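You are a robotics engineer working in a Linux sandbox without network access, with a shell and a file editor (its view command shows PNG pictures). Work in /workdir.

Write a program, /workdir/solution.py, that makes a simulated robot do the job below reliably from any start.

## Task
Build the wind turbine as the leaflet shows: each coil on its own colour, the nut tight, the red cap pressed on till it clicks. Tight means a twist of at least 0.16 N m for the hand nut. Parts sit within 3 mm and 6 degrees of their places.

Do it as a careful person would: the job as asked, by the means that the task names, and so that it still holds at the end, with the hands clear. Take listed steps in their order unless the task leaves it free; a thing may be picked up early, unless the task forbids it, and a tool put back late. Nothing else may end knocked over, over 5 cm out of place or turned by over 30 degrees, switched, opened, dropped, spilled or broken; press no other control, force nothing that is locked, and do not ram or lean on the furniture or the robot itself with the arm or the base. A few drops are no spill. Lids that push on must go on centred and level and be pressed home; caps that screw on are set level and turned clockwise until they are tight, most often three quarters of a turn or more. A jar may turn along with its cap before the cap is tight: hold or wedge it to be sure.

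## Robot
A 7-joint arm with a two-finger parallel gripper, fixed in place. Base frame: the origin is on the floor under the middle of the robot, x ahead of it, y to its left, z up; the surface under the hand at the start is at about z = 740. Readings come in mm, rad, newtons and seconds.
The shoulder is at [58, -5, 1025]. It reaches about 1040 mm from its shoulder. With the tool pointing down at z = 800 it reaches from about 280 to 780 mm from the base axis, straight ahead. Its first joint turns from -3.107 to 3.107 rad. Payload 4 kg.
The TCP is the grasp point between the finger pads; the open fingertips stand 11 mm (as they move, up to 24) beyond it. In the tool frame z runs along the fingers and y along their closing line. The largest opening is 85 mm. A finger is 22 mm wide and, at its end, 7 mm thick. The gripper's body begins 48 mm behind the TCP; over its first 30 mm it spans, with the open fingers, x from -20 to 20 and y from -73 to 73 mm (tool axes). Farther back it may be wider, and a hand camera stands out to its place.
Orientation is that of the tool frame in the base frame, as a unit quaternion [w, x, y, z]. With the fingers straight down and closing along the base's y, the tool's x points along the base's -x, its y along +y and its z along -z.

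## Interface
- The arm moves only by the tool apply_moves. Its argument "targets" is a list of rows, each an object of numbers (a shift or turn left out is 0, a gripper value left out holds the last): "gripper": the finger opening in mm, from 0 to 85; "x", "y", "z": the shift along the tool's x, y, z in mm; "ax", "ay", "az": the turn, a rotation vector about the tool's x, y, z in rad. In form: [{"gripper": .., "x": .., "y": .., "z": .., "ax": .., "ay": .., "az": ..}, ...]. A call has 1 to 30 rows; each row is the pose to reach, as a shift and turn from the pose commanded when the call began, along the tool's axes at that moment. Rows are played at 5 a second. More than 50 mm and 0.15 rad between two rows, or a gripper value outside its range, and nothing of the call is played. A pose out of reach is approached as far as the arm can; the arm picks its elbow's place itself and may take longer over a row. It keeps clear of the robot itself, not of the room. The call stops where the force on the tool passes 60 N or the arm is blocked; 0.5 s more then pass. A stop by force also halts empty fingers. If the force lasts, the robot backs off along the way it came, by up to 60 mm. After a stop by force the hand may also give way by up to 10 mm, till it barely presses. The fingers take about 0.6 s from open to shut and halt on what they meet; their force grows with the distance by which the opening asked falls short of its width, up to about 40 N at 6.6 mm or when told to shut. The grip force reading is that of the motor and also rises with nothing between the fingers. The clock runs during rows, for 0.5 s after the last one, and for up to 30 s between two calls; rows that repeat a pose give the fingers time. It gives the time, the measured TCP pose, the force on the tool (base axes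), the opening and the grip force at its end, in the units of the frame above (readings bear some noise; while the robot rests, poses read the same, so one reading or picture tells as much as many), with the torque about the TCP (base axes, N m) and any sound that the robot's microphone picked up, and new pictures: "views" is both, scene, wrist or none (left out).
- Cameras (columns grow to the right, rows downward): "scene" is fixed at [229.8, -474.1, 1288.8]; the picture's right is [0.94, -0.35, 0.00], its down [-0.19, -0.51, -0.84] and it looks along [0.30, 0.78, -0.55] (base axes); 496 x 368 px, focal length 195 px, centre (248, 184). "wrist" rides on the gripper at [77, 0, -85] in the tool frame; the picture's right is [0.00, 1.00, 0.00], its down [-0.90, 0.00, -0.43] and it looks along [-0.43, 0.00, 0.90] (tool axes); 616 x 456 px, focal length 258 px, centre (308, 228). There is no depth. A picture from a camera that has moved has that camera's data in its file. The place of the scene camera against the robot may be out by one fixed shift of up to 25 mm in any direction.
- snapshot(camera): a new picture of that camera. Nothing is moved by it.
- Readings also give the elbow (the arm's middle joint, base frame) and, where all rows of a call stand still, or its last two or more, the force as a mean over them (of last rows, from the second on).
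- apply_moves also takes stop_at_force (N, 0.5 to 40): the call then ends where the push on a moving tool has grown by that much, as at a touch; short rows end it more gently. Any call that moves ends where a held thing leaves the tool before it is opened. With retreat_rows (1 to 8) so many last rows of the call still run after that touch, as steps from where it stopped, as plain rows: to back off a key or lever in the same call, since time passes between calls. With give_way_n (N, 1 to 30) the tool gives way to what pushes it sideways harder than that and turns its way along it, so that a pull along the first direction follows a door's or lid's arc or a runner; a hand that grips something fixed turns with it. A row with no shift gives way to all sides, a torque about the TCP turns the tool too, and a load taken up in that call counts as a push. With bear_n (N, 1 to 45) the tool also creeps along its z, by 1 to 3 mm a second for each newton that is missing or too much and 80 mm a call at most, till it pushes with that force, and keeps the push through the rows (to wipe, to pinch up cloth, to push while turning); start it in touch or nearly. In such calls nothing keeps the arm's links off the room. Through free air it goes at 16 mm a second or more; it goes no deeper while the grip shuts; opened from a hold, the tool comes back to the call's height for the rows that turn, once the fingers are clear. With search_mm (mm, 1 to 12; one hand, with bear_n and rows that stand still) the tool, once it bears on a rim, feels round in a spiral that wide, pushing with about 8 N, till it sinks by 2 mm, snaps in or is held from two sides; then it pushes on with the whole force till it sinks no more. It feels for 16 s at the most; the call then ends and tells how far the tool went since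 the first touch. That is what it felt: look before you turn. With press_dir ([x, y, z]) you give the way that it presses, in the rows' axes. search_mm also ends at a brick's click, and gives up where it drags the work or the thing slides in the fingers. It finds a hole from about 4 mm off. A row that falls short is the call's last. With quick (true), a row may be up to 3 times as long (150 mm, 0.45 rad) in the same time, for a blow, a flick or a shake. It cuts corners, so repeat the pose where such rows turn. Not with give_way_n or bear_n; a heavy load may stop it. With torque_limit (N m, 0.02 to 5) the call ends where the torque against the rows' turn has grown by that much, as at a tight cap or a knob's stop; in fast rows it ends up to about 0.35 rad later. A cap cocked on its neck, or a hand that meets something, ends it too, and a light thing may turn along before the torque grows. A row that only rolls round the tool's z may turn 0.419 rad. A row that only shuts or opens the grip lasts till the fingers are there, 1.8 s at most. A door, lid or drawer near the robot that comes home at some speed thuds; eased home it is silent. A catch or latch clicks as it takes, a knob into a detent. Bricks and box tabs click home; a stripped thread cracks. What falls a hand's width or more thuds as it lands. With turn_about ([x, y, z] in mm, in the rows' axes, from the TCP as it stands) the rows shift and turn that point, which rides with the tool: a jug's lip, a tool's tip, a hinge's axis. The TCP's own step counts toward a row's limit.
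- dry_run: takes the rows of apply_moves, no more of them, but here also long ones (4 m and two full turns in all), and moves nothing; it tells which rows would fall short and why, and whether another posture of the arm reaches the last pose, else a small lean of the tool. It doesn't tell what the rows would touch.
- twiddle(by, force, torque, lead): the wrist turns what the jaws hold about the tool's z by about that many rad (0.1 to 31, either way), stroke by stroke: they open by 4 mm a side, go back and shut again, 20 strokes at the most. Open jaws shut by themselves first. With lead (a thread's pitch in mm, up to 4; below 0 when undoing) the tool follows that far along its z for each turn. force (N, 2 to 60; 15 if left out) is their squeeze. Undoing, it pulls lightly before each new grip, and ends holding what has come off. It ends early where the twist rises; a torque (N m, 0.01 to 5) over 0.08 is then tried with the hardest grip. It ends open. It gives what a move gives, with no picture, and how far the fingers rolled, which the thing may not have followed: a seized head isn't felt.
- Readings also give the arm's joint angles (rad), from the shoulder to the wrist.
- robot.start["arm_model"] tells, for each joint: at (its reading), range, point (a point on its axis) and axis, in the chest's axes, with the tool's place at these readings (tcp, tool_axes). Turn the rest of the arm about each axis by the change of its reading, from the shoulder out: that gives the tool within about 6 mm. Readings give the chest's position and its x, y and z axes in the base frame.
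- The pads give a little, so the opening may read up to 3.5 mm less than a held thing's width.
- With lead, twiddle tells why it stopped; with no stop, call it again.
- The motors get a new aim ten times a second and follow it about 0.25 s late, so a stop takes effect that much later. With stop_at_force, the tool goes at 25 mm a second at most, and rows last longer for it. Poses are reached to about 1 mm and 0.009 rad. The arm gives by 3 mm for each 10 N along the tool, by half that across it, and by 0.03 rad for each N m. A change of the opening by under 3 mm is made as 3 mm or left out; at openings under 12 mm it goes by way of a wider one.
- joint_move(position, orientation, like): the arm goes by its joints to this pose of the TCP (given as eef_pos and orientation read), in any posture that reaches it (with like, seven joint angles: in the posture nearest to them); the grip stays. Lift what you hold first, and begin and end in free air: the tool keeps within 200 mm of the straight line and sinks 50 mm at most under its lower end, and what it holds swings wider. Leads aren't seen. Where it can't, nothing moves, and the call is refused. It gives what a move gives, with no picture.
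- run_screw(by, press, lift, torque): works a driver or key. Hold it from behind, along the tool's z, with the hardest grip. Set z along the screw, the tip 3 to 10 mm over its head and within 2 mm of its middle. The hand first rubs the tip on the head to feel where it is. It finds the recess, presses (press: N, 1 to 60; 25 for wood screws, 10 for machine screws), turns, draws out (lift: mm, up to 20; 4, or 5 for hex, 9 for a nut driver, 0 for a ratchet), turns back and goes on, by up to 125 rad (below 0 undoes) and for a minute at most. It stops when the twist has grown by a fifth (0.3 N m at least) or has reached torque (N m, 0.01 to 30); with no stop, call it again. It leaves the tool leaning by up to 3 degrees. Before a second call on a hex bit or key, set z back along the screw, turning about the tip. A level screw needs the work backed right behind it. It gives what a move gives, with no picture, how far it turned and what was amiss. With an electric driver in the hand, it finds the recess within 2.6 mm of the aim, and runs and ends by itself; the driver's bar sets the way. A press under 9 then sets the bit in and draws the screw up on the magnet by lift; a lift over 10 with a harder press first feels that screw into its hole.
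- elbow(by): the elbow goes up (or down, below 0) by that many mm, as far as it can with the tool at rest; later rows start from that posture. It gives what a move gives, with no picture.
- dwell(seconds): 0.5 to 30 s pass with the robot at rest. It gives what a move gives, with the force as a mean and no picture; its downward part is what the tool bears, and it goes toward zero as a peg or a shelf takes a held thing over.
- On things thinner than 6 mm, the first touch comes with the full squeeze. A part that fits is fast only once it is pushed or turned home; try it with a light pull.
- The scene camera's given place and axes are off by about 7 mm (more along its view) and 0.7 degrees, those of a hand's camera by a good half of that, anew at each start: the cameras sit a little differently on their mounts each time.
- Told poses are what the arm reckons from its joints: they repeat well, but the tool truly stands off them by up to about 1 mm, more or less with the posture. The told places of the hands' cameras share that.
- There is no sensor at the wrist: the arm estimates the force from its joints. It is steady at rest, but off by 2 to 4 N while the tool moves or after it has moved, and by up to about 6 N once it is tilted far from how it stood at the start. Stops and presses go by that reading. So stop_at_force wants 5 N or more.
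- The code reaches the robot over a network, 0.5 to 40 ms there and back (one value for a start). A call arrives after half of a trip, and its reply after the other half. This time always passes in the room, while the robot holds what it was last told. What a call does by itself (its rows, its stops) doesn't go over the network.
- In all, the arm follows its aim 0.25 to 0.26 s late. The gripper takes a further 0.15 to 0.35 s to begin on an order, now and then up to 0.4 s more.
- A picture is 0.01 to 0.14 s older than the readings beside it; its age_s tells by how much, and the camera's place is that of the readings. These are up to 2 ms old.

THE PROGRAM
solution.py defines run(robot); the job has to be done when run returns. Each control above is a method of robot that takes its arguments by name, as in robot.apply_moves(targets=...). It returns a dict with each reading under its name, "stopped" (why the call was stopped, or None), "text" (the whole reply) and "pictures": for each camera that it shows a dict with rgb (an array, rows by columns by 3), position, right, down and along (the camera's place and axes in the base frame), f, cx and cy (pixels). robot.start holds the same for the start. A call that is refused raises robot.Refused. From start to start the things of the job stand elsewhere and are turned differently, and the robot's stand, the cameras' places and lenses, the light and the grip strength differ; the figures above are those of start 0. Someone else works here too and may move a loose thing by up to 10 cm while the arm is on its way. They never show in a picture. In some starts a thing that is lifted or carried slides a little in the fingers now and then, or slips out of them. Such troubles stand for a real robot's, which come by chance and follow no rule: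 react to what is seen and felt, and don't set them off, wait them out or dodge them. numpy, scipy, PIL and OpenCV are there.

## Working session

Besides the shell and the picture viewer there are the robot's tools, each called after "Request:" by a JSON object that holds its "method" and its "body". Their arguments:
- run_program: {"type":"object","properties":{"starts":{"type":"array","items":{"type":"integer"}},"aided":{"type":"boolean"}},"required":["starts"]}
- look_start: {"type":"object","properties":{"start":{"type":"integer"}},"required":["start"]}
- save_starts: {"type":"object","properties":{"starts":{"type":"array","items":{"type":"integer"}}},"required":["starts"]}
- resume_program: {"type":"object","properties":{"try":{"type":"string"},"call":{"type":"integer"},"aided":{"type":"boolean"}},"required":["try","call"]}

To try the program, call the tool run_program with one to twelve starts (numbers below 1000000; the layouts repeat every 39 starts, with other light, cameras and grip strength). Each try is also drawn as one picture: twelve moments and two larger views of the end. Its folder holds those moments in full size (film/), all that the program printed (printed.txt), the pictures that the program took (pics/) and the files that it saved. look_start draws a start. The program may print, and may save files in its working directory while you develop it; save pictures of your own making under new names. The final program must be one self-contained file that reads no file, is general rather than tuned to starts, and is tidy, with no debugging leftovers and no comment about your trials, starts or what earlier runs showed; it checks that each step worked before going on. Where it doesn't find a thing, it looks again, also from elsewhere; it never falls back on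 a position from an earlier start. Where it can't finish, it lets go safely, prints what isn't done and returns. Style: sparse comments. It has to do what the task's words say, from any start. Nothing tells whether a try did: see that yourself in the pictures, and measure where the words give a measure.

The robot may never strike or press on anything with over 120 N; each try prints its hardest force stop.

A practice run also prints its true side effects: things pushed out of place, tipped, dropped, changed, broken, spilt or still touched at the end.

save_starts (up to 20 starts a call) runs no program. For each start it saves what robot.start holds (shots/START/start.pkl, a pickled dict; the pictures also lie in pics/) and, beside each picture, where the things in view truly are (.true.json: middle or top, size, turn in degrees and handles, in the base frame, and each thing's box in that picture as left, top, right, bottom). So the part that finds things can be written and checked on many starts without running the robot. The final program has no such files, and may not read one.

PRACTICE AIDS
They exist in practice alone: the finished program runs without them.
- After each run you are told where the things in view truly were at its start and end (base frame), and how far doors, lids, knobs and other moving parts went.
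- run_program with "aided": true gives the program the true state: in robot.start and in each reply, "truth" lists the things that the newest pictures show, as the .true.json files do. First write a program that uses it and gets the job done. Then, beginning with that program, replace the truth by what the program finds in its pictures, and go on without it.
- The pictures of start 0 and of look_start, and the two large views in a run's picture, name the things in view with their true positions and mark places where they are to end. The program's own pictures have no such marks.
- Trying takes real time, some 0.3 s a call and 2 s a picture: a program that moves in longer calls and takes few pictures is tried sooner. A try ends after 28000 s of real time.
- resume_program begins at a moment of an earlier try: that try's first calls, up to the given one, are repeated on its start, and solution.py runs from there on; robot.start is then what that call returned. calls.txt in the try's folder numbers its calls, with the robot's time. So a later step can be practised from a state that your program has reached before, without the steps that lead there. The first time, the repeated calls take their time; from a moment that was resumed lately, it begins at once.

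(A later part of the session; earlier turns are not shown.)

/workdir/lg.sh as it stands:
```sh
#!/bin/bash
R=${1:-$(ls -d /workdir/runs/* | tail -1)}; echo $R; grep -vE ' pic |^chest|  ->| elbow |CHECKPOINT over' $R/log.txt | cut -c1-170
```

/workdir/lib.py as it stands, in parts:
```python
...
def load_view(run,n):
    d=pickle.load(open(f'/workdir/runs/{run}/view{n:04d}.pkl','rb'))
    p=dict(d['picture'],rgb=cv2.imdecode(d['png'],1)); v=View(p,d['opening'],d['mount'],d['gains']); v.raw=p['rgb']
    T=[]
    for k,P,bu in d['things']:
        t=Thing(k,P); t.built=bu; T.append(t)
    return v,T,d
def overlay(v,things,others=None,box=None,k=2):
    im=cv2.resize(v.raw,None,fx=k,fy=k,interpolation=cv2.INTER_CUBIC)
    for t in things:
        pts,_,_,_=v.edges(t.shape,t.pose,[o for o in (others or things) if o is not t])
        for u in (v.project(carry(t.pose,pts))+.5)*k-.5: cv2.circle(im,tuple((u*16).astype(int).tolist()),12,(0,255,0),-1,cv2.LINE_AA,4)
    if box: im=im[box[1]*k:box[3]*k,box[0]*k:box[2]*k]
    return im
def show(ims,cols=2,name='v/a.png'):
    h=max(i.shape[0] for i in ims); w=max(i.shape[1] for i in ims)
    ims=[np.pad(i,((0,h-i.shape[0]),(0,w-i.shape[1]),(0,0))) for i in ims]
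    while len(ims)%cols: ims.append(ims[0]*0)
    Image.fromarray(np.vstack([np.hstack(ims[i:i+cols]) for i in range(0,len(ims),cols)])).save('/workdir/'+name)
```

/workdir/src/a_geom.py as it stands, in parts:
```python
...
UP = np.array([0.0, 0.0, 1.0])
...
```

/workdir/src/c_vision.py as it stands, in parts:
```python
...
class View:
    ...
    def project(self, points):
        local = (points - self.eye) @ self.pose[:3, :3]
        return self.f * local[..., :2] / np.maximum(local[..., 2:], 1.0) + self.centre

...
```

```bash
cd /workdir; grep -E "^(135|137) " runs/017_start9/replies.txt | cut -c1-900; grep -E "^\[(12[89]|13[0-9]) " runs/017_start9/log.txt | cut -c1-200; echo; ./lg.sh runs/017_start9 | sed -n '30,75p'
```

```text
135 apply_moves {'targets': 7} clock: 313.8 | eef_pos: [509.2, -279.3, 1036.2] | orientation: [0.005, 0.961, 0.002, 0.277] | ft_force: [2.0, 0.3, -1.8] | wrist_torque: [0.18, 0.07, 0.04] | grip_width: 84.8 | grip_force: 0.0 | joint angles: [-3.058, -0.78, -1.504, 1.712, -1.342, 1.55, 1.658] | elbow: [359.1, 37.2, 1319.1] | out of reach, approached as far as the arm can: row 6 (row 6: joint 1 at its end (1 is at the shoulder); short by 19.0 mm and 0.0 rad) | joints allow a turn about the tool's z of: [4.712, -1.396] | chest position: [0.1, -0.0, 1024.7] | chest axes: [[1.0, 0.0, 0.0], [0.0, 1.0, 0.0], [0.0, 0.0, 1.0]]
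137 apply_moves {'targets': 5} clock: 315.5 | eef_pos: [506.3, -278.2, 1036.2] | orientation: [0.004, 0.961, 0.002, 0.277] | ft_force: [2.1, 0.0, 1.2] | wrist_torque: [0.12, 0.36, 0.17] | grip_width: 84.8 | grip_force: 0.1 | joint angles: [-3.058, -0.709, -1.585, 1.719, -1.281, 1.463, 1.642] | elbow: [336.9, 35.0, 1340.0] | out of reach, approached as far as the arm can: row 1 (row 1: joint 1 at its end (1 is at the shoulder); short by 28.0 mm and 0.035 rad) | joints allow a turn about the tool's z of: [4.712, -1.396] | chest position: [0.1, -0.0, 1024.7] | chest axes: [[1.0, 0.0, 0.0], [0.0, 1.0, 0.0], [0.0, 0.0, 1.0]]
[129 304s 624r]    pic [-0.74, -0.33, -0.21, -0.02, 0.09, -0.05] q [-1.6 -0.5 -2.1  1.6 -0.2  0.8 -0.5] F [ 2.   1.8 -2.7]
[130 306s 627r] travel 7 rows to [ 453.54   14.04 1034.77  -14.04  -32.  ]
[132 309s 632r]    pic [-0.52, 0.01, -0.39, -0.02, 0.06, -0.02] q [-2.2 -0.1 -2.5  2.   0.2  0.6 -0.4] F [ 1.2  1.  -0.1]
[132 309s 632r] travel 7 rows to [ 453.54  -14.04 1034.77   14.04  -32.  ]
[134 312s 636r]    pic [-0.54, 0.2, 0.12, -0.04, 0.07, -0.05] q [-2.7 -0.1 -2.2  2.  -0.6  0.7  0.9] F [ 2.4 -0.1  0.6]
[134 312s 636r] travel 7 rows to [ 550.    -36.87 1034.77   36.87  -32.  ]
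[135 314s 640r] SHORT  shoulder); short by 19.0 mm and 0.0 rad) | joints allow a turn about the tool's z of: [4.712, -1.396] | chest position: [0.1, -0.0, 1024.7] | chest axes: [[1.0, 0.0, 0.0], [0.0,
[135 314s 640r] TROUBLE the arm fell short on its way
[136 315s 641r] travel 5 rows to [ 428.53  -44.43 1039.77   44.43  -25.  ]
[137 316s 643r] SHORT houlder); short by 28.0 mm and 0.035 rad) | joints allow a turn about the tool's z of: [4.712, -1.396] | chest position: [0.1, -0.0, 1024.7] | chest axes: [[1.0, 0.0, 0.0], [0.0,
[137 316s 643r] TROUBLE the arm fell short on its way
[138 316s 644r] travel 5 rows to [ 509.9   -48.18 1029.77   48.18  -20.  ]
[139 317s 645r] SHORT houlder); short by 29.0 mm and 0.035 rad) | joints allow a turn about the tool's z of: [4.712, -1.396] | chest position: [0.1, -0.0, 1024.7] | chest axes: [[1.0, 0.0, 0.0], [0.0,
[139 317s 645r] TROUBLE the arm fell short on its way

[34 93s 218r]    found cap [ 696.42 -460.12  739.77] -0.0 1.0
[34 93s 218r]    found yellow coil [ 454.69 -304.25  739.77] -0.0 1.0
[34 93s 218r]    found blue coil [430.89 -10.84 739.77] -0.0 0.99
[34 93s 218r]    found red coil [429.75 165.44 739.77] -0.0 0.99
[34 93s 218r]    found yellow coil [497.48 -80.97 739.77] -0.0 0.99
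[34 93s 218r]    found blue coil [497.21 171.96 739.77] -0.0 0.99
[34 93s 218r]    found red coil [467.9   95.08 739.77] -0.0 0.96
[34 93s 218r]    found bush [ 509.53 -144.7   739.77] -0.0 0.81
[34 93s 218r]    found nut [ 902.3  -291.61  739.77] -0.0 0.68
[34 93s 218r] CHECKPOINT before yellow coil
[34 93s 220r] plan yellow coil None 11.8
[34 93s 220r] travel 30 rows to [498.35 -37.63 846.94 107.63  -0.  ]
[36 122s 258r]    sight yellow coil [0.07, 0.16, 0.0, 0.0, 0.0, 0.0] 0.96 55
[38 124s 262r]    sight yellow coil [-0.05, -0.04, 0.0, 0.0, 0.0, 0.0] 0.98 110
[40 128s 270r]    grip 36.0 19.4 [ 1.4  0.4 -0.2]
[41 129s 273r]    taken [0.36, 0.23, 0.09, 0.0, 0.0, -0.0] 0.92 39
[42 131s 277r] travel 15 rows to [524.8   -0.03 807.04 129.99  -0.  ]
[44 136s 289r]    hold [0.06, 0.03, 0.19, 0.03, -0.34, -0.0] 0.85 0.85 43 36.0 
[44 136s 289r]    track base [-0.04, 0.28, 0.25, 0.0, 0.0, -0.01] 1.0 78
[46 139s 296r]    down 0.1 [ 0.9 -1.2 -0.6] [-0.75, 0.09, 0.1, 0.18, -0.11, 0.06]
[47 140s 299r]    hold [0.0, 0.05, 0.15, 0.03, -0.37, -0.0] 0.84 0.84 43 36.0 
[50 144s 306r]    placed yellow coil [-0.62, 0.22, -0.11, 0.0, 0.0, 0.0] 0.93 55
[50 144s 306r] CHECKPOINT before yellow coil
[50 144s 307r] plan yellow coil None 12.6
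[50 144s 308r] travel 34 rows to [448.39 -10.64 849.23 -19.36  18.  ]
[53 154s 324r]    sight yellow coil [0.04, 0.35, 0.0, 0.0, 0.0, 0.0] 1.0 55
[55 156s 329r]    sight yellow coil [0.13, -0.04, 0.0, 0.0, 0.0, 0.0] 0.99 110
[57 161s 336r]    grip 36.0 19.7 [ 1.6 -0.5 -0.1]
[58 162s 338r]    taken [0.79, 0.19, 0.13, -0.0, -0.0, -0.0] 0.74 46
[59 163s 343r] travel 14 rows to [637.9   -0.21 809.85 -69.84  18.  ]
[61 168s 356r]    hold [-0.14, 0.03, 0.19, 0.04, 0.5, -0.01] 0.67 0.67 46 36.0 
[61 168s 356r]    track base [0.02, -0.33, -0.31, 0.0, 0.0, -0.01] 1.0 109
[63 171s 364r]    down -0.1 [0.7 0.2 2.1] [-0.16, 0.22, -0.09, -0.02, -0.07, 0.11]
[64 172s 367r]    hold [0.14, 0.11, 0.07, -0.0, -1.18, 0.0] 0.67 0.66 46 36.0 
[67 175s 374r]    placed yellow coil [-0.16, 0.22, -0.12, 0.0, 0.0, 0.0] 0.85 55
[67 175s 374r] CHECKPOINT before blue coil
[67 175s 376r] plan blue coil None 12.5
[67 175s 377r] travel 22 rows to [469.81  21.47 846.94 -21.47  -0.  ]
[69 184s 389r]    sight blue coil [0.15, 0.2, 0.0, 0.0, 0.0, 0.0] 1.0 55
[71 186s 393r]    sight blue coil [0.06, -0.02, 0.0, 0.0, 0.0, 0.0] 0.98 110
[73 191s 400r]    grip 36.0 19.7 [0.2 0.  1.4]
[74 192s 403r]    taken [0.99, 0.26, 0.3, 0.0, 0.0, 0.0] 0.86 46
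[75 193s 407r] travel 10 rows to [609.7    4.58 807.18   5.36   0.  ]
[76 196s 412r] SHORT stopped in row 6: the held thing left the tool; the commanded pose is now the measured one
[76 196s 412r] TROUBLE stopped in row 6: the held thing left the tool; the commanded pose is now the measured one
[76 196s 413r] travel 26 rows to [ 509.9   -48.18 1029.77   48.18  -20.  ]
```

```bash
cd /workdir; ./lg.sh runs/017_start5 | grep -vE "found|travel|plan|CHECKPOINT" | cut -c1-150 | sed -n '1,220p'
```

```text
runs/017_start5
[20 39s 92r] calibrated [ 0.74  0.16 -2.44 -0.09  0.02 -0.12] [663.3 167.2 740. ] 5.224300536430872 0.16136835667915692 5
[36 98s 215r] calibrated [-2.74 -1.99 -2.7  -0.17 -0.18 -0.19] [665.11 171.66 740.29] 5.235814115235513 0.20398606726931923 11
[36 98s 256r] SURVEY missing {}
[39 134s 312r]    sight yellow coil [-0.44, 0.37, 0.0, 0.0, 0.0, 0.0] 0.98 55
[41 137s 316r]    sight yellow coil [0.05, -0.11, 0.0, 0.0, 0.0, 0.0] 0.95 110
[43 141s 324r]    grip 36.0 39.9 [ 0.  -0.2  1. ]
[44 142s 326r]    taken [0.09, -0.05, 0.07, 0.0, 0.0, -0.0] 0.89 41
[48 148s 342r]    hold [-0.08, -0.06, 0.16, 0.01, 0.19, -0.0] 0.89 0.89 41 36.0 
[48 148s 342r]    track base [-0.06, 0.07, 0.14, 0.0, 0.0, -0.02] 1.0 69
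[50 151s 349r]    down -0.24 [-0.1  0.   0.7] [-0.14, -0.44, -0.24, 0.1, 0.25, 0.04]
[51 151s 352r]    hold [-0.04, -0.08, 0.14, 0.01, -0.09, 0.0] 0.91 0.91 41 36.0 
[54 155s 360r]    placed yellow coil [-0.13, -0.44, -0.25, 0.0, 0.0, 0.0] 0.96 55
[56 162s 374r]    sight yellow coil [0.87, -0.17, 0.0, 0.0, 0.0, 0.0] 1.0 55
[58 164s 378r]    sight yellow coil [0.22, 0.07, 0.0, 0.0, 0.0, 0.0] 0.87 110
[60 168s 385r]    grip 36.0 40.3 [0.8 2.3 1.9]
[61 169s 388r]    taken [0.2, -0.23, 0.05, -0.0, 0.0, -0.0] 0.86 46
[64 178s 413r]    hold [0.04, -0.0, 0.04, -0.06, -0.15, 0.04] 0.86 0.79 46 36.0 
[64 178s 413r]    track base [0.59, -0.74, 0.12, 0.0, 0.0, 0.07] 0.99 145
[66 181s 419r]    down -0.23 [-0.3 -2.9  1.4] [0.21, -1.03, -0.24, 0.08, 0.08, -0.25]
[67 182s 422r]    hold [0.19, 0.02, 0.06, -0.01, -0.34, 0.01] 0.76 0.78 46 36.0 
[70 186s 430r]    placed yellow coil [-0.22, -0.41, -0.56, 0.0, 0.0, 0.0] 0.98 55
[72 196s 448r]    sight blue coil [0.64, 0.15, 0.0, 0.0, 0.0, 0.0] 1.0 55
[74 198s 453r]    sight blue coil [0.29, 0.02, 0.0, 0.0, 0.0, 0.0] 0.97 110
[76 203s 460r]    grip 35.7 39.9 [0.9 0.1 1.6]
[77 204s 463r]    taken [-0.12, -0.16, 0.03, -0.0, 0.0, -0.0] 0.9 40
[80 210s 479r]    hold [-0.02, -0.04, 0.23, 0.02, -0.03, 0.0] 0.7 0.68 41 35.7 
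[80 210s 479r]    track base [0.22, 0.73, -0.39, 0.0, 0.0, -0.06] 0.99 64
[82 213s 486r]    down 0.15 [-0.1 -0.9  0.6] [0.06, -0.36, 0.15, 0.01, -0.2, -0.11]
[83 214s 490r]    hold [0.02, -0.09, 0.26, 0.01, -0.12, 0.0] 0.63 0.72 41 35.7 
[86 217s 498r]    placed blue coil [-0.43, -0.26, -0.28, 0.0, 0.0, 0.0] 0.91 55
[88 226s 512r]    sight blue coil [0.49, -0.07, 0.0, 0.0, 0.0, 0.0] 1.0 55
[90 228s 516r]    sight blue coil [0.24, -0.25, 0.0, 0.0, 0.0, 0.0] 0.89 110
[92 232s 524r]    grip 35.7 40.6 [ 1.1 -0.2  1. ]
[93 233s 526r]    taken [1.13, -0.06, 0.04, -0.0, 0.0, -0.0] 0.79 45
[94 234s 528r] SHORT stopped in row 5: the held thing left the tool; the commanded pose is now the measured one
[94 234s 528r] TROUBLE the blue coil did not come up
[112 262s 579r]    track base [-0.64, -0.11, -0.15, 0.0, 0.0, -0.01] 0.99 434
[112 262s 597r] SURVEY missing {}
[115 290s 642r]    sight blue coil [0.31, -0.82, 0.0, 0.0, 0.0, 0.0] 1.0 55
[117 292s 646r]    sight blue coil [0.21, -0.03, 0.0, 0.0, 0.0, 0.0] 0.96 110
[119 296s 656r]    grip 35.1 40.0 [-0.1 -0.2  1. ]
[120 297s 659r]    taken [-0.41, -0.14, -0.16, -0.0, -0.0, -0.0] 0.65 44
[123 303s 680r]    hold [-0.14, 0.02, -0.08, 0.07, -1.04, -0.02] 0.76 0.74 44 35.1 
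[123 303s 680r]    track base [0.05, -0.33, 0.14, 0.0, 0.0, 0.02] 0.99 83
[125 306s 689r]    down -0.27 [ 0.3 -1.8  1.5] [0.51, -0.46, -0.26, -0.16, -0.17, 0.22]
[126 307s 692r]    hold [-0.04, 0.15, -0.19, 0.01, -0.99, 0.0] 0.74 0.81 45 35.1 
[129 311s 700r]    placed blue coil [0.23, -0.06, -0.11, 0.0, 0.0, 0.0] 0.83 55
[131 319s 716r]    sight red coil [0.52, -0.05, 0.0, 0.0, 0.0, 0.0] 0.96 55
[133 321s 720r]    sight red coil [-0.06, -0.12, 0.0, 0.0, 0.0, 0.0] 0.98 110
[135 326s 728r]    grip 34.8 39.8 [ 0.5 -0.1  1.7]
[136 326s 730r]    taken [-0.24, -0.23, 0.02, -0.0, -0.0, -0.0] 0.85 39
[139 331s 746r]    hold [0.96, -0.0, 1.38, 0.01, 0.26, -0.0] 0.48 0.57 44 34.8 
[139 331s 746r]    track base [-0.07, 0.53, -0.19, 0.0, 0.0, -0.0] 1.0 53
[141 334s 757r]    down 2.78 [-0.9  0.   6.7] [-0.0, -0.08, 2.78, 0.22, 0.01, -0.05]
[142 335s 762r]    hold [1.13, -0.02, 1.74, -0.01, 0.98, -0.0] 0.69 0.73 44 34.8 SLID
[145 339s 773r]    placed red coil [0.21, 0.07, -0.21, 0.0, 0.0, 0.0] 0.85 55
[147 344s 783r]    sight red coil [0.73, 0.07, 0.0, 0.0, 0.0, 0.0] 1.0 55
[149 346s 787r]    sight red coil [0.15, -0.01, 0.0, 0.0, 0.0, 0.0] 0.93 110
[151 351s 796r]    grip 35.7 39.6 [ 0.1 -0.3  1.6]
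[152 351s 799r]    taken [-0.59, -0.04, -0.04, -0.0, -0.0, -0.0] 0.71 40
[153 353s 802r] SHORT stopped in row 5: the held thing left the tool; the commanded pose is now the measured one
[153 353s 802r] TROUBLE the red coil did not come up
[185 404s 893r]    track base [0.08, -0.18, -0.13, 0.0, 0.0, -0.01] 0.99 386
[185 404s 916r] SURVEY missing {}
[187 431s 950r]    sight red coil [0.98, 0.09, 0.0, 0.0, 0.0, 0.0] 0.98 55
[189 434s 955r]    sight red coil [0.02, 0.15, 0.0, 0.0, 0.0, 0.0] 0.9 110
[191 438s 963r]    grip 34.8 40.0 [ 0.7 -0.2  1. ]
[192 438s 966r]    taken [-0.92, -0.09, -0.14, 0.0, 0.0, -0.0] 0.65 37
[195 448s 993r]    hold [-0.16, 0.05, 0.06, 0.0, 0.61, 0.0] 0.54 0.59 36 34.8 
[195 448s 993r]    track base [0.22, -0.59, 0.19, 0.0, 0.0, 0.09] 1.0 56
[197 451s 1003r]    down -0.45 [-0.4  0.5  0.8] [-0.35, -0.04, -0.45, -0.15, 0.24, 0.14]
[198 452s 1008r]    hold [-0.15, -0.01, 0.28, -0.0, 0.71, 0.0] 0.48 0.49 37 34.8 
[201 456s 1019r]    placed red coil [-0.35, -0.35, -0.3, 0.0, 0.0, 0.0] 0.84 55
[203 463s 1032r]    sight bearing [-0.1, 0.08, 0.0, 0.0, 0.0, 0.0] 0.98 56
[205 465s 1037r]    sight bearing [0.3, -0.18, 0.0, 0.0, 0.0, 0.0] 0.99 112
[207 470s 1045r]    grip 29.3 39.5 [ 1.4 -1.4  0.9]
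[208 470s 1048r]    taken [-0.65, -0.1, -0.08, -0.0, -0.0, -0.0] 0.96 56
[211 476s 1068r]    hold [-0.08, -0.02, 0.15, 0.03, 0.05, -0.02] 0.95 0.95 56 29.3 
[211 476s 1068r]    track base [-0.21, 1.14, 0.16, 0.0, 0.0, -0.02] 0.97 67
[214 489s 1167r]    down -0.0 [-0.1 -2.4  1.8] [0.63, -0.14, 0.01, -0.09, 0.04, -0.26]
[215 490s 1173r]    hold [-0.09, -0.0, 0.13, 0.01, -0.03, -0.01] 0.77 0.77 56 29.3 
[218 494s 1185r]    placed bearing [-0.25, -0.18, -0.12, 0.0, 0.0, 0.0] 1.0 44
[221 507s 1205r]    sight magnet disc [0.31, -0.11, 0.0, 0.0, 0.0, 0.03] 0.92 215
[223 509s 1209r]    sight magnet disc [-0.02, 0.06, 0.0, -0.0, -0.0, -0.0] 0.89 439
[225 514s 1221r]    grip 25.5 40.5 [-0.9  1.1  0.5]
[226 515s 1224r]    taken [0.32, -0.1, 1.0, -0.03, 0.0, -0.04] 0.9 180
[227 516s 1227r] SHORT stopped in row 4: the held thing left the tool; the commanded pose is now the measured one
[227 516s 1227r] TROUBLE the magnet disc did not come up
[244 547s 1277r]    track base [-0.25, -0.34, -0.38, 0.0, 0.0, -0.07] 0.99 391
[244 547s 1299r] SURVEY missing {}
[247 581s 1352r]    sight magnet disc [0.27, -0.12, 0.0, -0.0, -0.0, -0.0] 0.92 215
[249 583s 1356r]    sight magnet disc [0.12, 0.0, 0.0, -0.0, -0.0, -0.01] 0.92 439
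[251 588s 1367r]    grip 25.5 40.6 [-0.7  0.8 -0.8]
[252 588s 1370r]    taken [0.0, -0.1, -0.35, 0.02, -0.0, 0.03] 0.94 180
[253 590s 1373r] SHORT stopped in row 5: the held thing left the tool; the commanded pose is now the measured one
[253 590s 1373r] TROUBLE the magnet disc did not come up
[273 623s 1438r]    track base [0.08, -0.01, -0.12, 0.0, 0.0, 0.03] 0.99 377
[273 623s 1457r] SURVEY missing {}
[276 653s 1505r]    sight magnet disc [0.13, -0.15, 0.0, 0.0, 0.0, 0.01] 0.94 213
[278 656s 1509r]    sight magnet disc [-0.05, -0.06, 0.0, -0.0, -0.0, -0.02] 0.87 438
[280 660s 1518r]    grip 25.5 40.3 [-1.6  0.1  1.9]
[281 661s 1521r]    taken [0.75, -0.1, -0.03, -0.05, 0.0, -0.08] 0.91 180
[284 670s 1548r]    hold [-0.11, 0.03, 0.12, -0.15, -0.33, 0.02] 0.91 0.91 180 25.5 
[284 670s 1548r]    track base [-0.02, -0.0, 0.03, 0.0, 0.0, 0.0] 1.0 54
[287 683s 1608r]    down 0.11 [ 0.2  1.4 -3.5] [0.52, -0.15, 0.13, 0.05, 0.11, -0.02]
[288 684s 1616r]    hold [-0.04, 0.01, -0.01, -0.2, -0.02, -0.02] 0.81 0.81 181 25.5 
[291 688s 1632r]    placed magnet disc [0.72, 0.11, -0.0, 0.0, 0.0, 0.15] 0.9 198
[294 700s 1654r]    sight scoop [0.04, -0.01, 0.0, 0.0, 0.0, -0.21] 0.85 116
[296 703s 1659r]    sight scoop [0.0, -0.02, 0.0, 0.0, 0.0, 0.06] 0.83 210
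[298 707s 1667r]    grip 6.1 39.7 [ 0.9 -0.9  0.7]
[299 707s 1670r]    taken [0.37, -0.6, 0.09, -0.0, 0.0, -1.21] 0.7 52
[302 713s 1687r]    hold [0.21, -0.04, 0.17, -0.1, -0.24, -0.08] 0.83 0.83 53 6.1 
[302 713s 1688r]    track magnet disc [0.48, 0.34, 0.42, 0.0, 0.0, 0.1] 0.82 94
[304 716s 1700r]    down 0.65 [-0.2 -0.1  4.1] [0.4, -0.43, 0.55, 0.1, 0.21, 0.09]
[305 717s 1709r]    hold [0.15, 0.04, 0.19, -0.11, -0.06, -0.01] 0.77 0.75 54 6.1 
[308 720s 1723r]    placed scoop [0.38, 0.08, 0.12, 0.0, 0.0, 0.05] 0.85 106
[310 725s 1732r]    sight scoop [-0.45, 0.04, 0.0, 0.0, 0.0, -0.03] 0.84 116
[312 727s 1736r]    sight scoop [0.16, -0.1, 0.0, 0.0, 0.0, 0.12] 0.8 209
[314 731s 1744r]    grip 6.1 39.6 [ 1.4 -0.2 -0.5]
[315 732s 1747r]    taken [0.39, -0.53, 0.11, 0.0, 0.0, 0.0] 0.69 55
[319 745s 1792r]    hold [0.39, -0.0, 0.01, -0.07, 0.13, -0.13] 0.79 0.79 54 6.1 
[319 745s 1792r]    track magnet disc [0.18, 0.06, -0.18, 0.0, 0.0, -0.06] 0.93 95
[321 748s 1813r]    down 0.35 [-1.1 -0.7  4.3] [-0.13, 0.02, 0.44, -0.3, -0.08, -0.18]
[322 749s 1823r]    hold [0.24, 0.07, -0.0, -0.09, 0.03, -0.14] 0.7 0.7 54 6.1 
[325 753s 1840r]    placed scoop [0.27, -0.39, 0.44, 0.0, 0.0, 0.11] 0.78 105
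[329 766s 1867r]    sight scoop [-0.21, -0.29, 0.0, 0.0, 0.0, -0.18] 0.82 116
[331 768s 1872r]    sight scoop [-0.02, -0.07, 0.0, 0.0, 0.0, 0.11] 0.78 209
[333 772s 1881r]    grip 6.1 39.2 [-0.1 -0.3  0.2]
[334 773s 1884r]    taken [0.06, -0.39, 0.07, 0.0, -0.0, -0.11] 0.63 54
[338 792s 1949r]    hold [0.13, -0.19, 0.12, 0.03, -0.23, 0.08] 0.77 0.73 57 6.1 
[338 792s 1949r]    track magnet disc [0.23, 0.11, -0.13, 0.0, 0.0, -0.24] 0.88 76
[340 795s 1963r]    down -0.06 [ 0.2 -0.8  1. ] [0.36, -0.08, -0.01, 0.08, 0.12, -0.08]
[341 796s 1976r]    hold [0.32, -0.25, -0.06, 0.04, 0.01, 0.09] 0.71 0.64 54 6.1 
[344 800s 1994r]    placed scoop [0.0, 0.03, 0.18, 0.0, 0.0, -0.3] 0.69 105
[346 808s 2013r]    sight pegged disc [0.09, -0.41, 0.0, 0.0, 0.0, -0.06] 0.98 141
[348 811s 2018r]    sight pegged disc [0.01, -0.03, 0.0, 0.0, 0.0, -0.02] 0.99 296
[350 815s 2028r]    grip 26.1 40.0 [-1.1 -1.6  1.2]
[351 816s 2031r]    taken [0.43, -0.01, -0.49, 0.14, -0.0, 0.2] 0.92 138
[354 824s 2056r]    hold [3.04, 0.03, 2.86, 0.66, -1.23, 1.26] 0.16 0.89 143 26.1 SLID
[354 824s 2056r]    track magnet disc [-0.46, 0.21, 0.13, 0.0, 0.0, 0.03] 0.98 40
[357 833s 2193r]    down 0.63 [-2.8 -4.   1.6] [-0.01, -0.81, 0.62, 0.07, 0.0, 0.1]
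[358 834s 2212r]    hold [0.0, -0.01, -0.05, 0.14, 0.1, 0.15] 0.69 0.69 143 26.1 
[361 838s 2251r]    placed pegged disc [-0.48, -0.39, 0.3, 0.0, 0.0, -0.25] 0.94 96
[364 848s 2269r]    sight scoop [-0.24, -0.19, 0.0, 0.0, 0.0, 0.15] 0.82 116
[366 850s 2275r]    sight scoop [0.0, -0.06, 0.0, 0.0, 0.0, -0.17] 0.81 213
[368 854s 2283r]    grip 6.1 39.2 [0.4 0.3 0.7]
[369 855s 2286r]    taken [0.09, -0.3, 0.1, 0.0, 0.0, 0.81] 0.77 65
[373 863s 2316r]    hold [-0.39, -0.0, 0.48, 0.0, -0.01, -0.09] 0.66 0.67 65 6.1 
[373 863s 2316r]    track pegged disc [0.23, -0.48, 0.14, 0.0, 0.0, -0.18] 0.98 71
[375 866s 2325r]    down -0.19 [ 1.1 -1.9  1.2] [-0.26, -0.24, -0.08, -0.04, -0.37, 0.09]
[376 867s 2327r]    hold [-0.59, 0.13, 0.46, 0.16, -0.01, 0.39] 0.46 0.52 63 6.1 
[379 871s 2340r]    placed scoop [-0.23, -0.27, -0.01, 0.0, 0.0, 1.02] 0.86 87
[381 875s 2349r]    sight scoop [0.15, -0.43, 0.0, 0.0, 0.0, 0.61] 0.88 116
[383 877s 2354r]    sight scoop [-0.04, -0.11, 0.0, 0.0, 0.0, -0.1] 0.88 215
[385 881s 2362r]    grip 6.1 39.2 [1.  0.  0.5]
[386 882s 2365r]    taken [0.61, -0.2, 0.19, -0.0, -0.0, -0.56] 0.82 67
[389 890s 2395r]    hold [-0.27, -0.0, 9.85, -0.01, -0.44, 0.4] 0.37 0.81 77 6.1 SLID
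[389 890s 2395r]    track pegged disc [-0.23, -0.06, 0.12, 0.0, 0.0, 0.0] 1.0 54
[391 894s 2421r]    down -0.05 [0.4 0.  2.3] [0.58, -0.13, -0.09, 0.03, -0.1, -0.06]
[392 894s 2440r]    hold [-0.23, 0.03, 0.43, -0.12, 0.04, 0.05] 0.63 0.63 77 6.1 
[395 898s 2465r]    placed scoop [0.76, 0.26, -0.05, 0.0, 0.0, 0.2] 0.8 64
[398 910s 2488r]    sight scoop [-0.02, -0.16, 0.0, 0.0, -0.0, 0.41] 0.79 89
[400 913s 2492r]    sight scoop [-0.15, -0.04, 0.0, 0.0, -0.0, 0.17] 0.78 165
[402 916s 2500r]    grip 8.4 40.8 [-1.3  2.   3.4]
[403 917s 2503r]    taken [0.07, -0.45, 0.03, -1.66, 0.01, -2.35] 0.37 59
[406 923s 2521r]    hold [-0.93, -0.2, 10.66, -0.41, -2.59, -0.22] 0.45 0.61 59 8.4 SLID
[408 926s 2530r]    down -1.26 [0.4 1.  1.7] [-0.4, -0.31, -1.26, -0.17, 0.03, 0.02]
[409 926s 2533r]    hold [0.11, -0.05, -0.2, -0.03, -0.0, 0.1] 0.57 0.56 57 8.4 
[412 930s 2541r]    placed scoop [-0.61, -0.58, 0.06, 0.0, 0.0, 0.37] 0.27 88
[412 930s 2541r] TROUBLE the scoop is not in its place
[443 978s 2638r]    track pegged disc [0.11, -0.04, 0.15, 0.0, 0.0, -0.0] 0.85 211
[443 978s 2662r] SURVEY missing {}
[445 1009s 2713r]    sight scoop [0.22, -0.39, 0.0, 0.0, 0.0, 0.17] 0.8 116
[447 1012s 2719r]    sight scoop [0.14, -0.1, 0.0, 0.0, 0.0, -0.05] 0.77 212
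[449 1016s 2727r]    grip 6.1 39.3 [-0.3  0.2  1.5]
[450 1016s 2730r]    taken [0.09, 0.31, 0.1, 0.0, -0.0, 0.95] 0.65 60
[455 1029s 2767r]    hold [-0.14, -0.06, -0.11, -0.07, -0.43, -0.05] 0.32 0.3 62 6.1 
[455 1029s 2767r]    track pegged disc [0.09, 0.02, -0.29, 0.0, 0.0, -0.0] 1.0 46
[457 1032s 2799r]    down -0.71 [ 0.7 -1.1  0.8] [0.55, 0.04, -0.68, 0.08, 0.11, -0.04]
[458 1033s 2811r]    hold [-0.06, -0.02, -0.0, 0.01, -0.0, 0.0] 0.18 0.0 60 6.1 
[461 1036s 2833r]    placed scoop [0.32, 0.05, -0.01, 0.0, 0.0, 0.5] 0.72 63
[463 1041s 2842r]    sight cover disc [0.14, 0.22, 0.0, -0.0, 0.0, 0.02] 0.99 143
[465 1044s 2847r]    sight cover disc [0.04, -0.26, 0.0, 0.0, -0.0, -0.06] 0.95 301
[467 1048s 2859r]    grip 25.2 40.6 [ 0.  -1.3  0.2]
[468 1049s 2863r]    taken [-0.05, 0.01, -0.35, 0.11, 0.0, 0.16] 0.95 134
[471 1058s 2894r]    hold [0.07, -0.14, -0.14, -0.25, 0.15, -0.1] 0.92 0.92 134 25.2 
[471 1058s 2895r]    track pegged disc [-0.2, 0.74, -0.06, 0.0, 0.0, -0.0] 1.0 10
[473 1060s 2902r]    track pegged disc [-1.54, 1.36, -0.51, 0.0, 0.0, 0.05] 0.79 42
[476 1066s 2980r]    down 0.01 [ 0.4 -1.   0.3] [0.98, -1.28, -0.0, -0.13, 0.03, -0.27]
[477 1067s 3003r]    hold [-0.01, -0.16, -0.07, -0.21, 0.01, -0.08] 0.79 0.79 134 25.2 
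[480 1071s 3056r]    placed cover disc [-0.49, 0.09, 0.38, 0.0, 0.0, 0.4] 0.64 98
[482 1076s 3064r]    sight bearing [0.01, 0.14, 0.0, 0.0, 0.0, 0.0] 0.95 56
[484 1078s 3070r]    sight bearing [-0.0, 0.0, 0.0, 0.0, 0.0, 0.0] 0.96 112
[486 1082s 3079r]    grip 29.6 39.6 [1.8 1.7 0.6]
[487 1083s 3081r]    taken [-0.25, -0.14, 0.2, 0.0, 0.0, 0.0] 0.96 56
[490 1089s 3098r]    hold [-0.1, -0.0, 0.18, 0.05, 0.03, -0.03] 0.91 0.89 56 29.6 
[490 1089s 3098r]    track cover disc [1.01, -1.1, 0.13, 0.0, 0.0, 0.24] 0.93 81
[492 1093s 3135r]    down 0.07 [-1.   0.5  2.2] [-0.19, -0.17, 0.05, 0.1, -0.24, 0.12]
[493 1094s 3152r]    hold [-0.29, 0.0, 0.25, -0.03, -0.37, 0.02] 0.75 0.73 56 29.6 
[496 1098s 3176r]    placed bearing [-0.42, 0.1, -0.06, 0.0, 0.0, 0.0] 0.95 44
[498 1105s 3190r]    sight bush [0.62, 0.29, 0.0, 0.0, 0.0, 0.0] 0.79 63
[500 1107s 3195r]    sight bush [0.26, -0.12, 0.0, 0.0, 0.0, 0.0] 0.72 126
[502 1112s 3204r]    grip 21.2 39.4 [-1.4 -0.9  0.3]
[503 1112s 3207r]    taken [1.11, -0.15, 0.29, -0.0, 0.0, -0.0] 0.66 41
[506 1119s 3230r]    hold [-0.15, -0.19, 0.12, -0.04, 0.05, 0.0] 0.36 0.44 41 21.2 
[506 1119s 3231r]    track cover disc [0.28, -0.08, 0.52, 0.0, 0.0, 0.19] 1.0 78
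[508 1124s 3281r]    down 0.79 [ 1.4 -3.9  3.1] [1.33, -0.94, 0.79, -0.42, 0.03, -0.24]
[509 1125s 3295r]    hold [-0.28, -0.34, -0.24, -0.11, -0.11, -0.0] 0.34 0.36 40 21.2 
[512 1128s 3320r]    placed bush [-0.32, -0.25, -0.06, 0.0, 0.0, -0.0] 0.43 37
[514 1133s 3329r]    sight nut [-0.06, -0.28, 0.0, 0.0, 0.0, 0.0] 0.78 57
[516 1136s 3333r]    sight nut [-0.04, 0.01, 0.0, 0.0, 0.0, 0.0] 0.66 114
[518 1140s 3341r]    grip 31.3 40.1 [ 0.6  0.2 -0.8]
[519 1141s 3343r]    taken [0.86, 0.08, 0.26, -0.0, 0.0, -0.0] 0.37 33
[522 1147s 3361r]    hold [-2.64, -0.03, 4.41, 0.0, 4.25, 0.01] 0.63 0.94 37 31.3 SLID
[523 1148s 3363r] TROUBLE the nut has tilted in the fingers
[525 1152s 3379r]    hold [0.23, -0.01, -0.23, 0.01, -0.34, -0.0] 0.92 0.89 37 31.3 
[527 1156s 3387r]    down -0.43 [ 1.6 -1.6  0.7] [0.04, -0.47, -0.46, -0.1, 0.36, 0.03]
[528 1156s 3390r]    hold [0.08, -0.02, -0.18, 0.0, -0.26, -0.0] 0.62 0.62 37 31.3 
[531 1160s 3398r]    placed nut [2.96, -0.69, -0.64, 0.0, 0.0, 0.0] 0.7 57
```

```bash
cd /workdir; cat > t0.py <<'E'
from lib import *
ims=[]
for run,ns in (('017_start5',(557,560)),('017_start8',(407,410)),('017_start6',(363,366))):
    av=sorted(int(f[-8:-4]) for f in glob.glob(f'runs/{run}/view*.pkl'))
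    for n in ns:
        n=min(av,key=lambda a:abs(a-n))
        v,T,d=load_view(run,n)
        h=T[d['held'][0]]
        u=v.project(h.at+UP*7).astype(int)
        box=(u[0]-55,u[1]-45,u[0]+55,u[1]+45)
        tr=[t for t in d['truth'] if 'nut' in t['name']] if d['truth'] else None
        print(run,n,h.kind,h.at,tr)
        ims.append(overlay(v,[h],box=box,k=5))
show(ims,cols=2)
E
python3 t0.py; for s in 5 6 9 14; do grep " pic " runs/017_start$s/log.txt | awk -F'q ' '{print $2}' | cut -d']' -f1 | tr -d '[' | awk '{ if ($3>0.9||$3<-0.9) printf "%d:%s/%s/%s ", NR,$1,$2,$3}'; echo; done
```

```text
017_start5 556 nut [652.17  10.62 740.27] []
017_start5 560 nut [665.64 172.66 996.55] []
017_start8 407 nut [ 488.68 -254.1   740.25] []
017_start8 410 nut [671.98 174.29 996.93] []
017_start6 363 bush [563.82 218.27 739.79] []
017_start6 366 bush [692.41  31.57 996.64] []
3:-0.6/-0.1/-1.2 140:-0.7/0.8/-1.2 141:-0.6/0.8/-1.1 142:-0.6/0.9/-1. 207:-0.5/-0.1/-1.2 208:0.7/0.6/-1. 241:-1.7/-1.3/-1. 242:-1.6/-0.5/-2.1 243:-2.2/-0.1/-2.5 244:-2.7/-0.1/-2.2 
3:-0.5/-0.1/-1.2 4:0.7/0.6/-1. 159:-1.6/-0.5/-2.1 160:-2.2/-0.1/-2.5 161:-2.7/-0.1/-2.2 
3:-0.2/-0.1/-1. 50:-1.7/-1.3/-1. 51:-1.6/-0.5/-2.1 52:-2.2/-0.1/-2.5 53:-2.7/-0.1/-2.2 
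3:-0.3/-0.1/-1. 144:-1.7/-1.3/-1. 145:-1.6/-0.5/-2.1 146:-2.2/-0.1/-2.4 147:-2.8/-0.1/-2.3 
```

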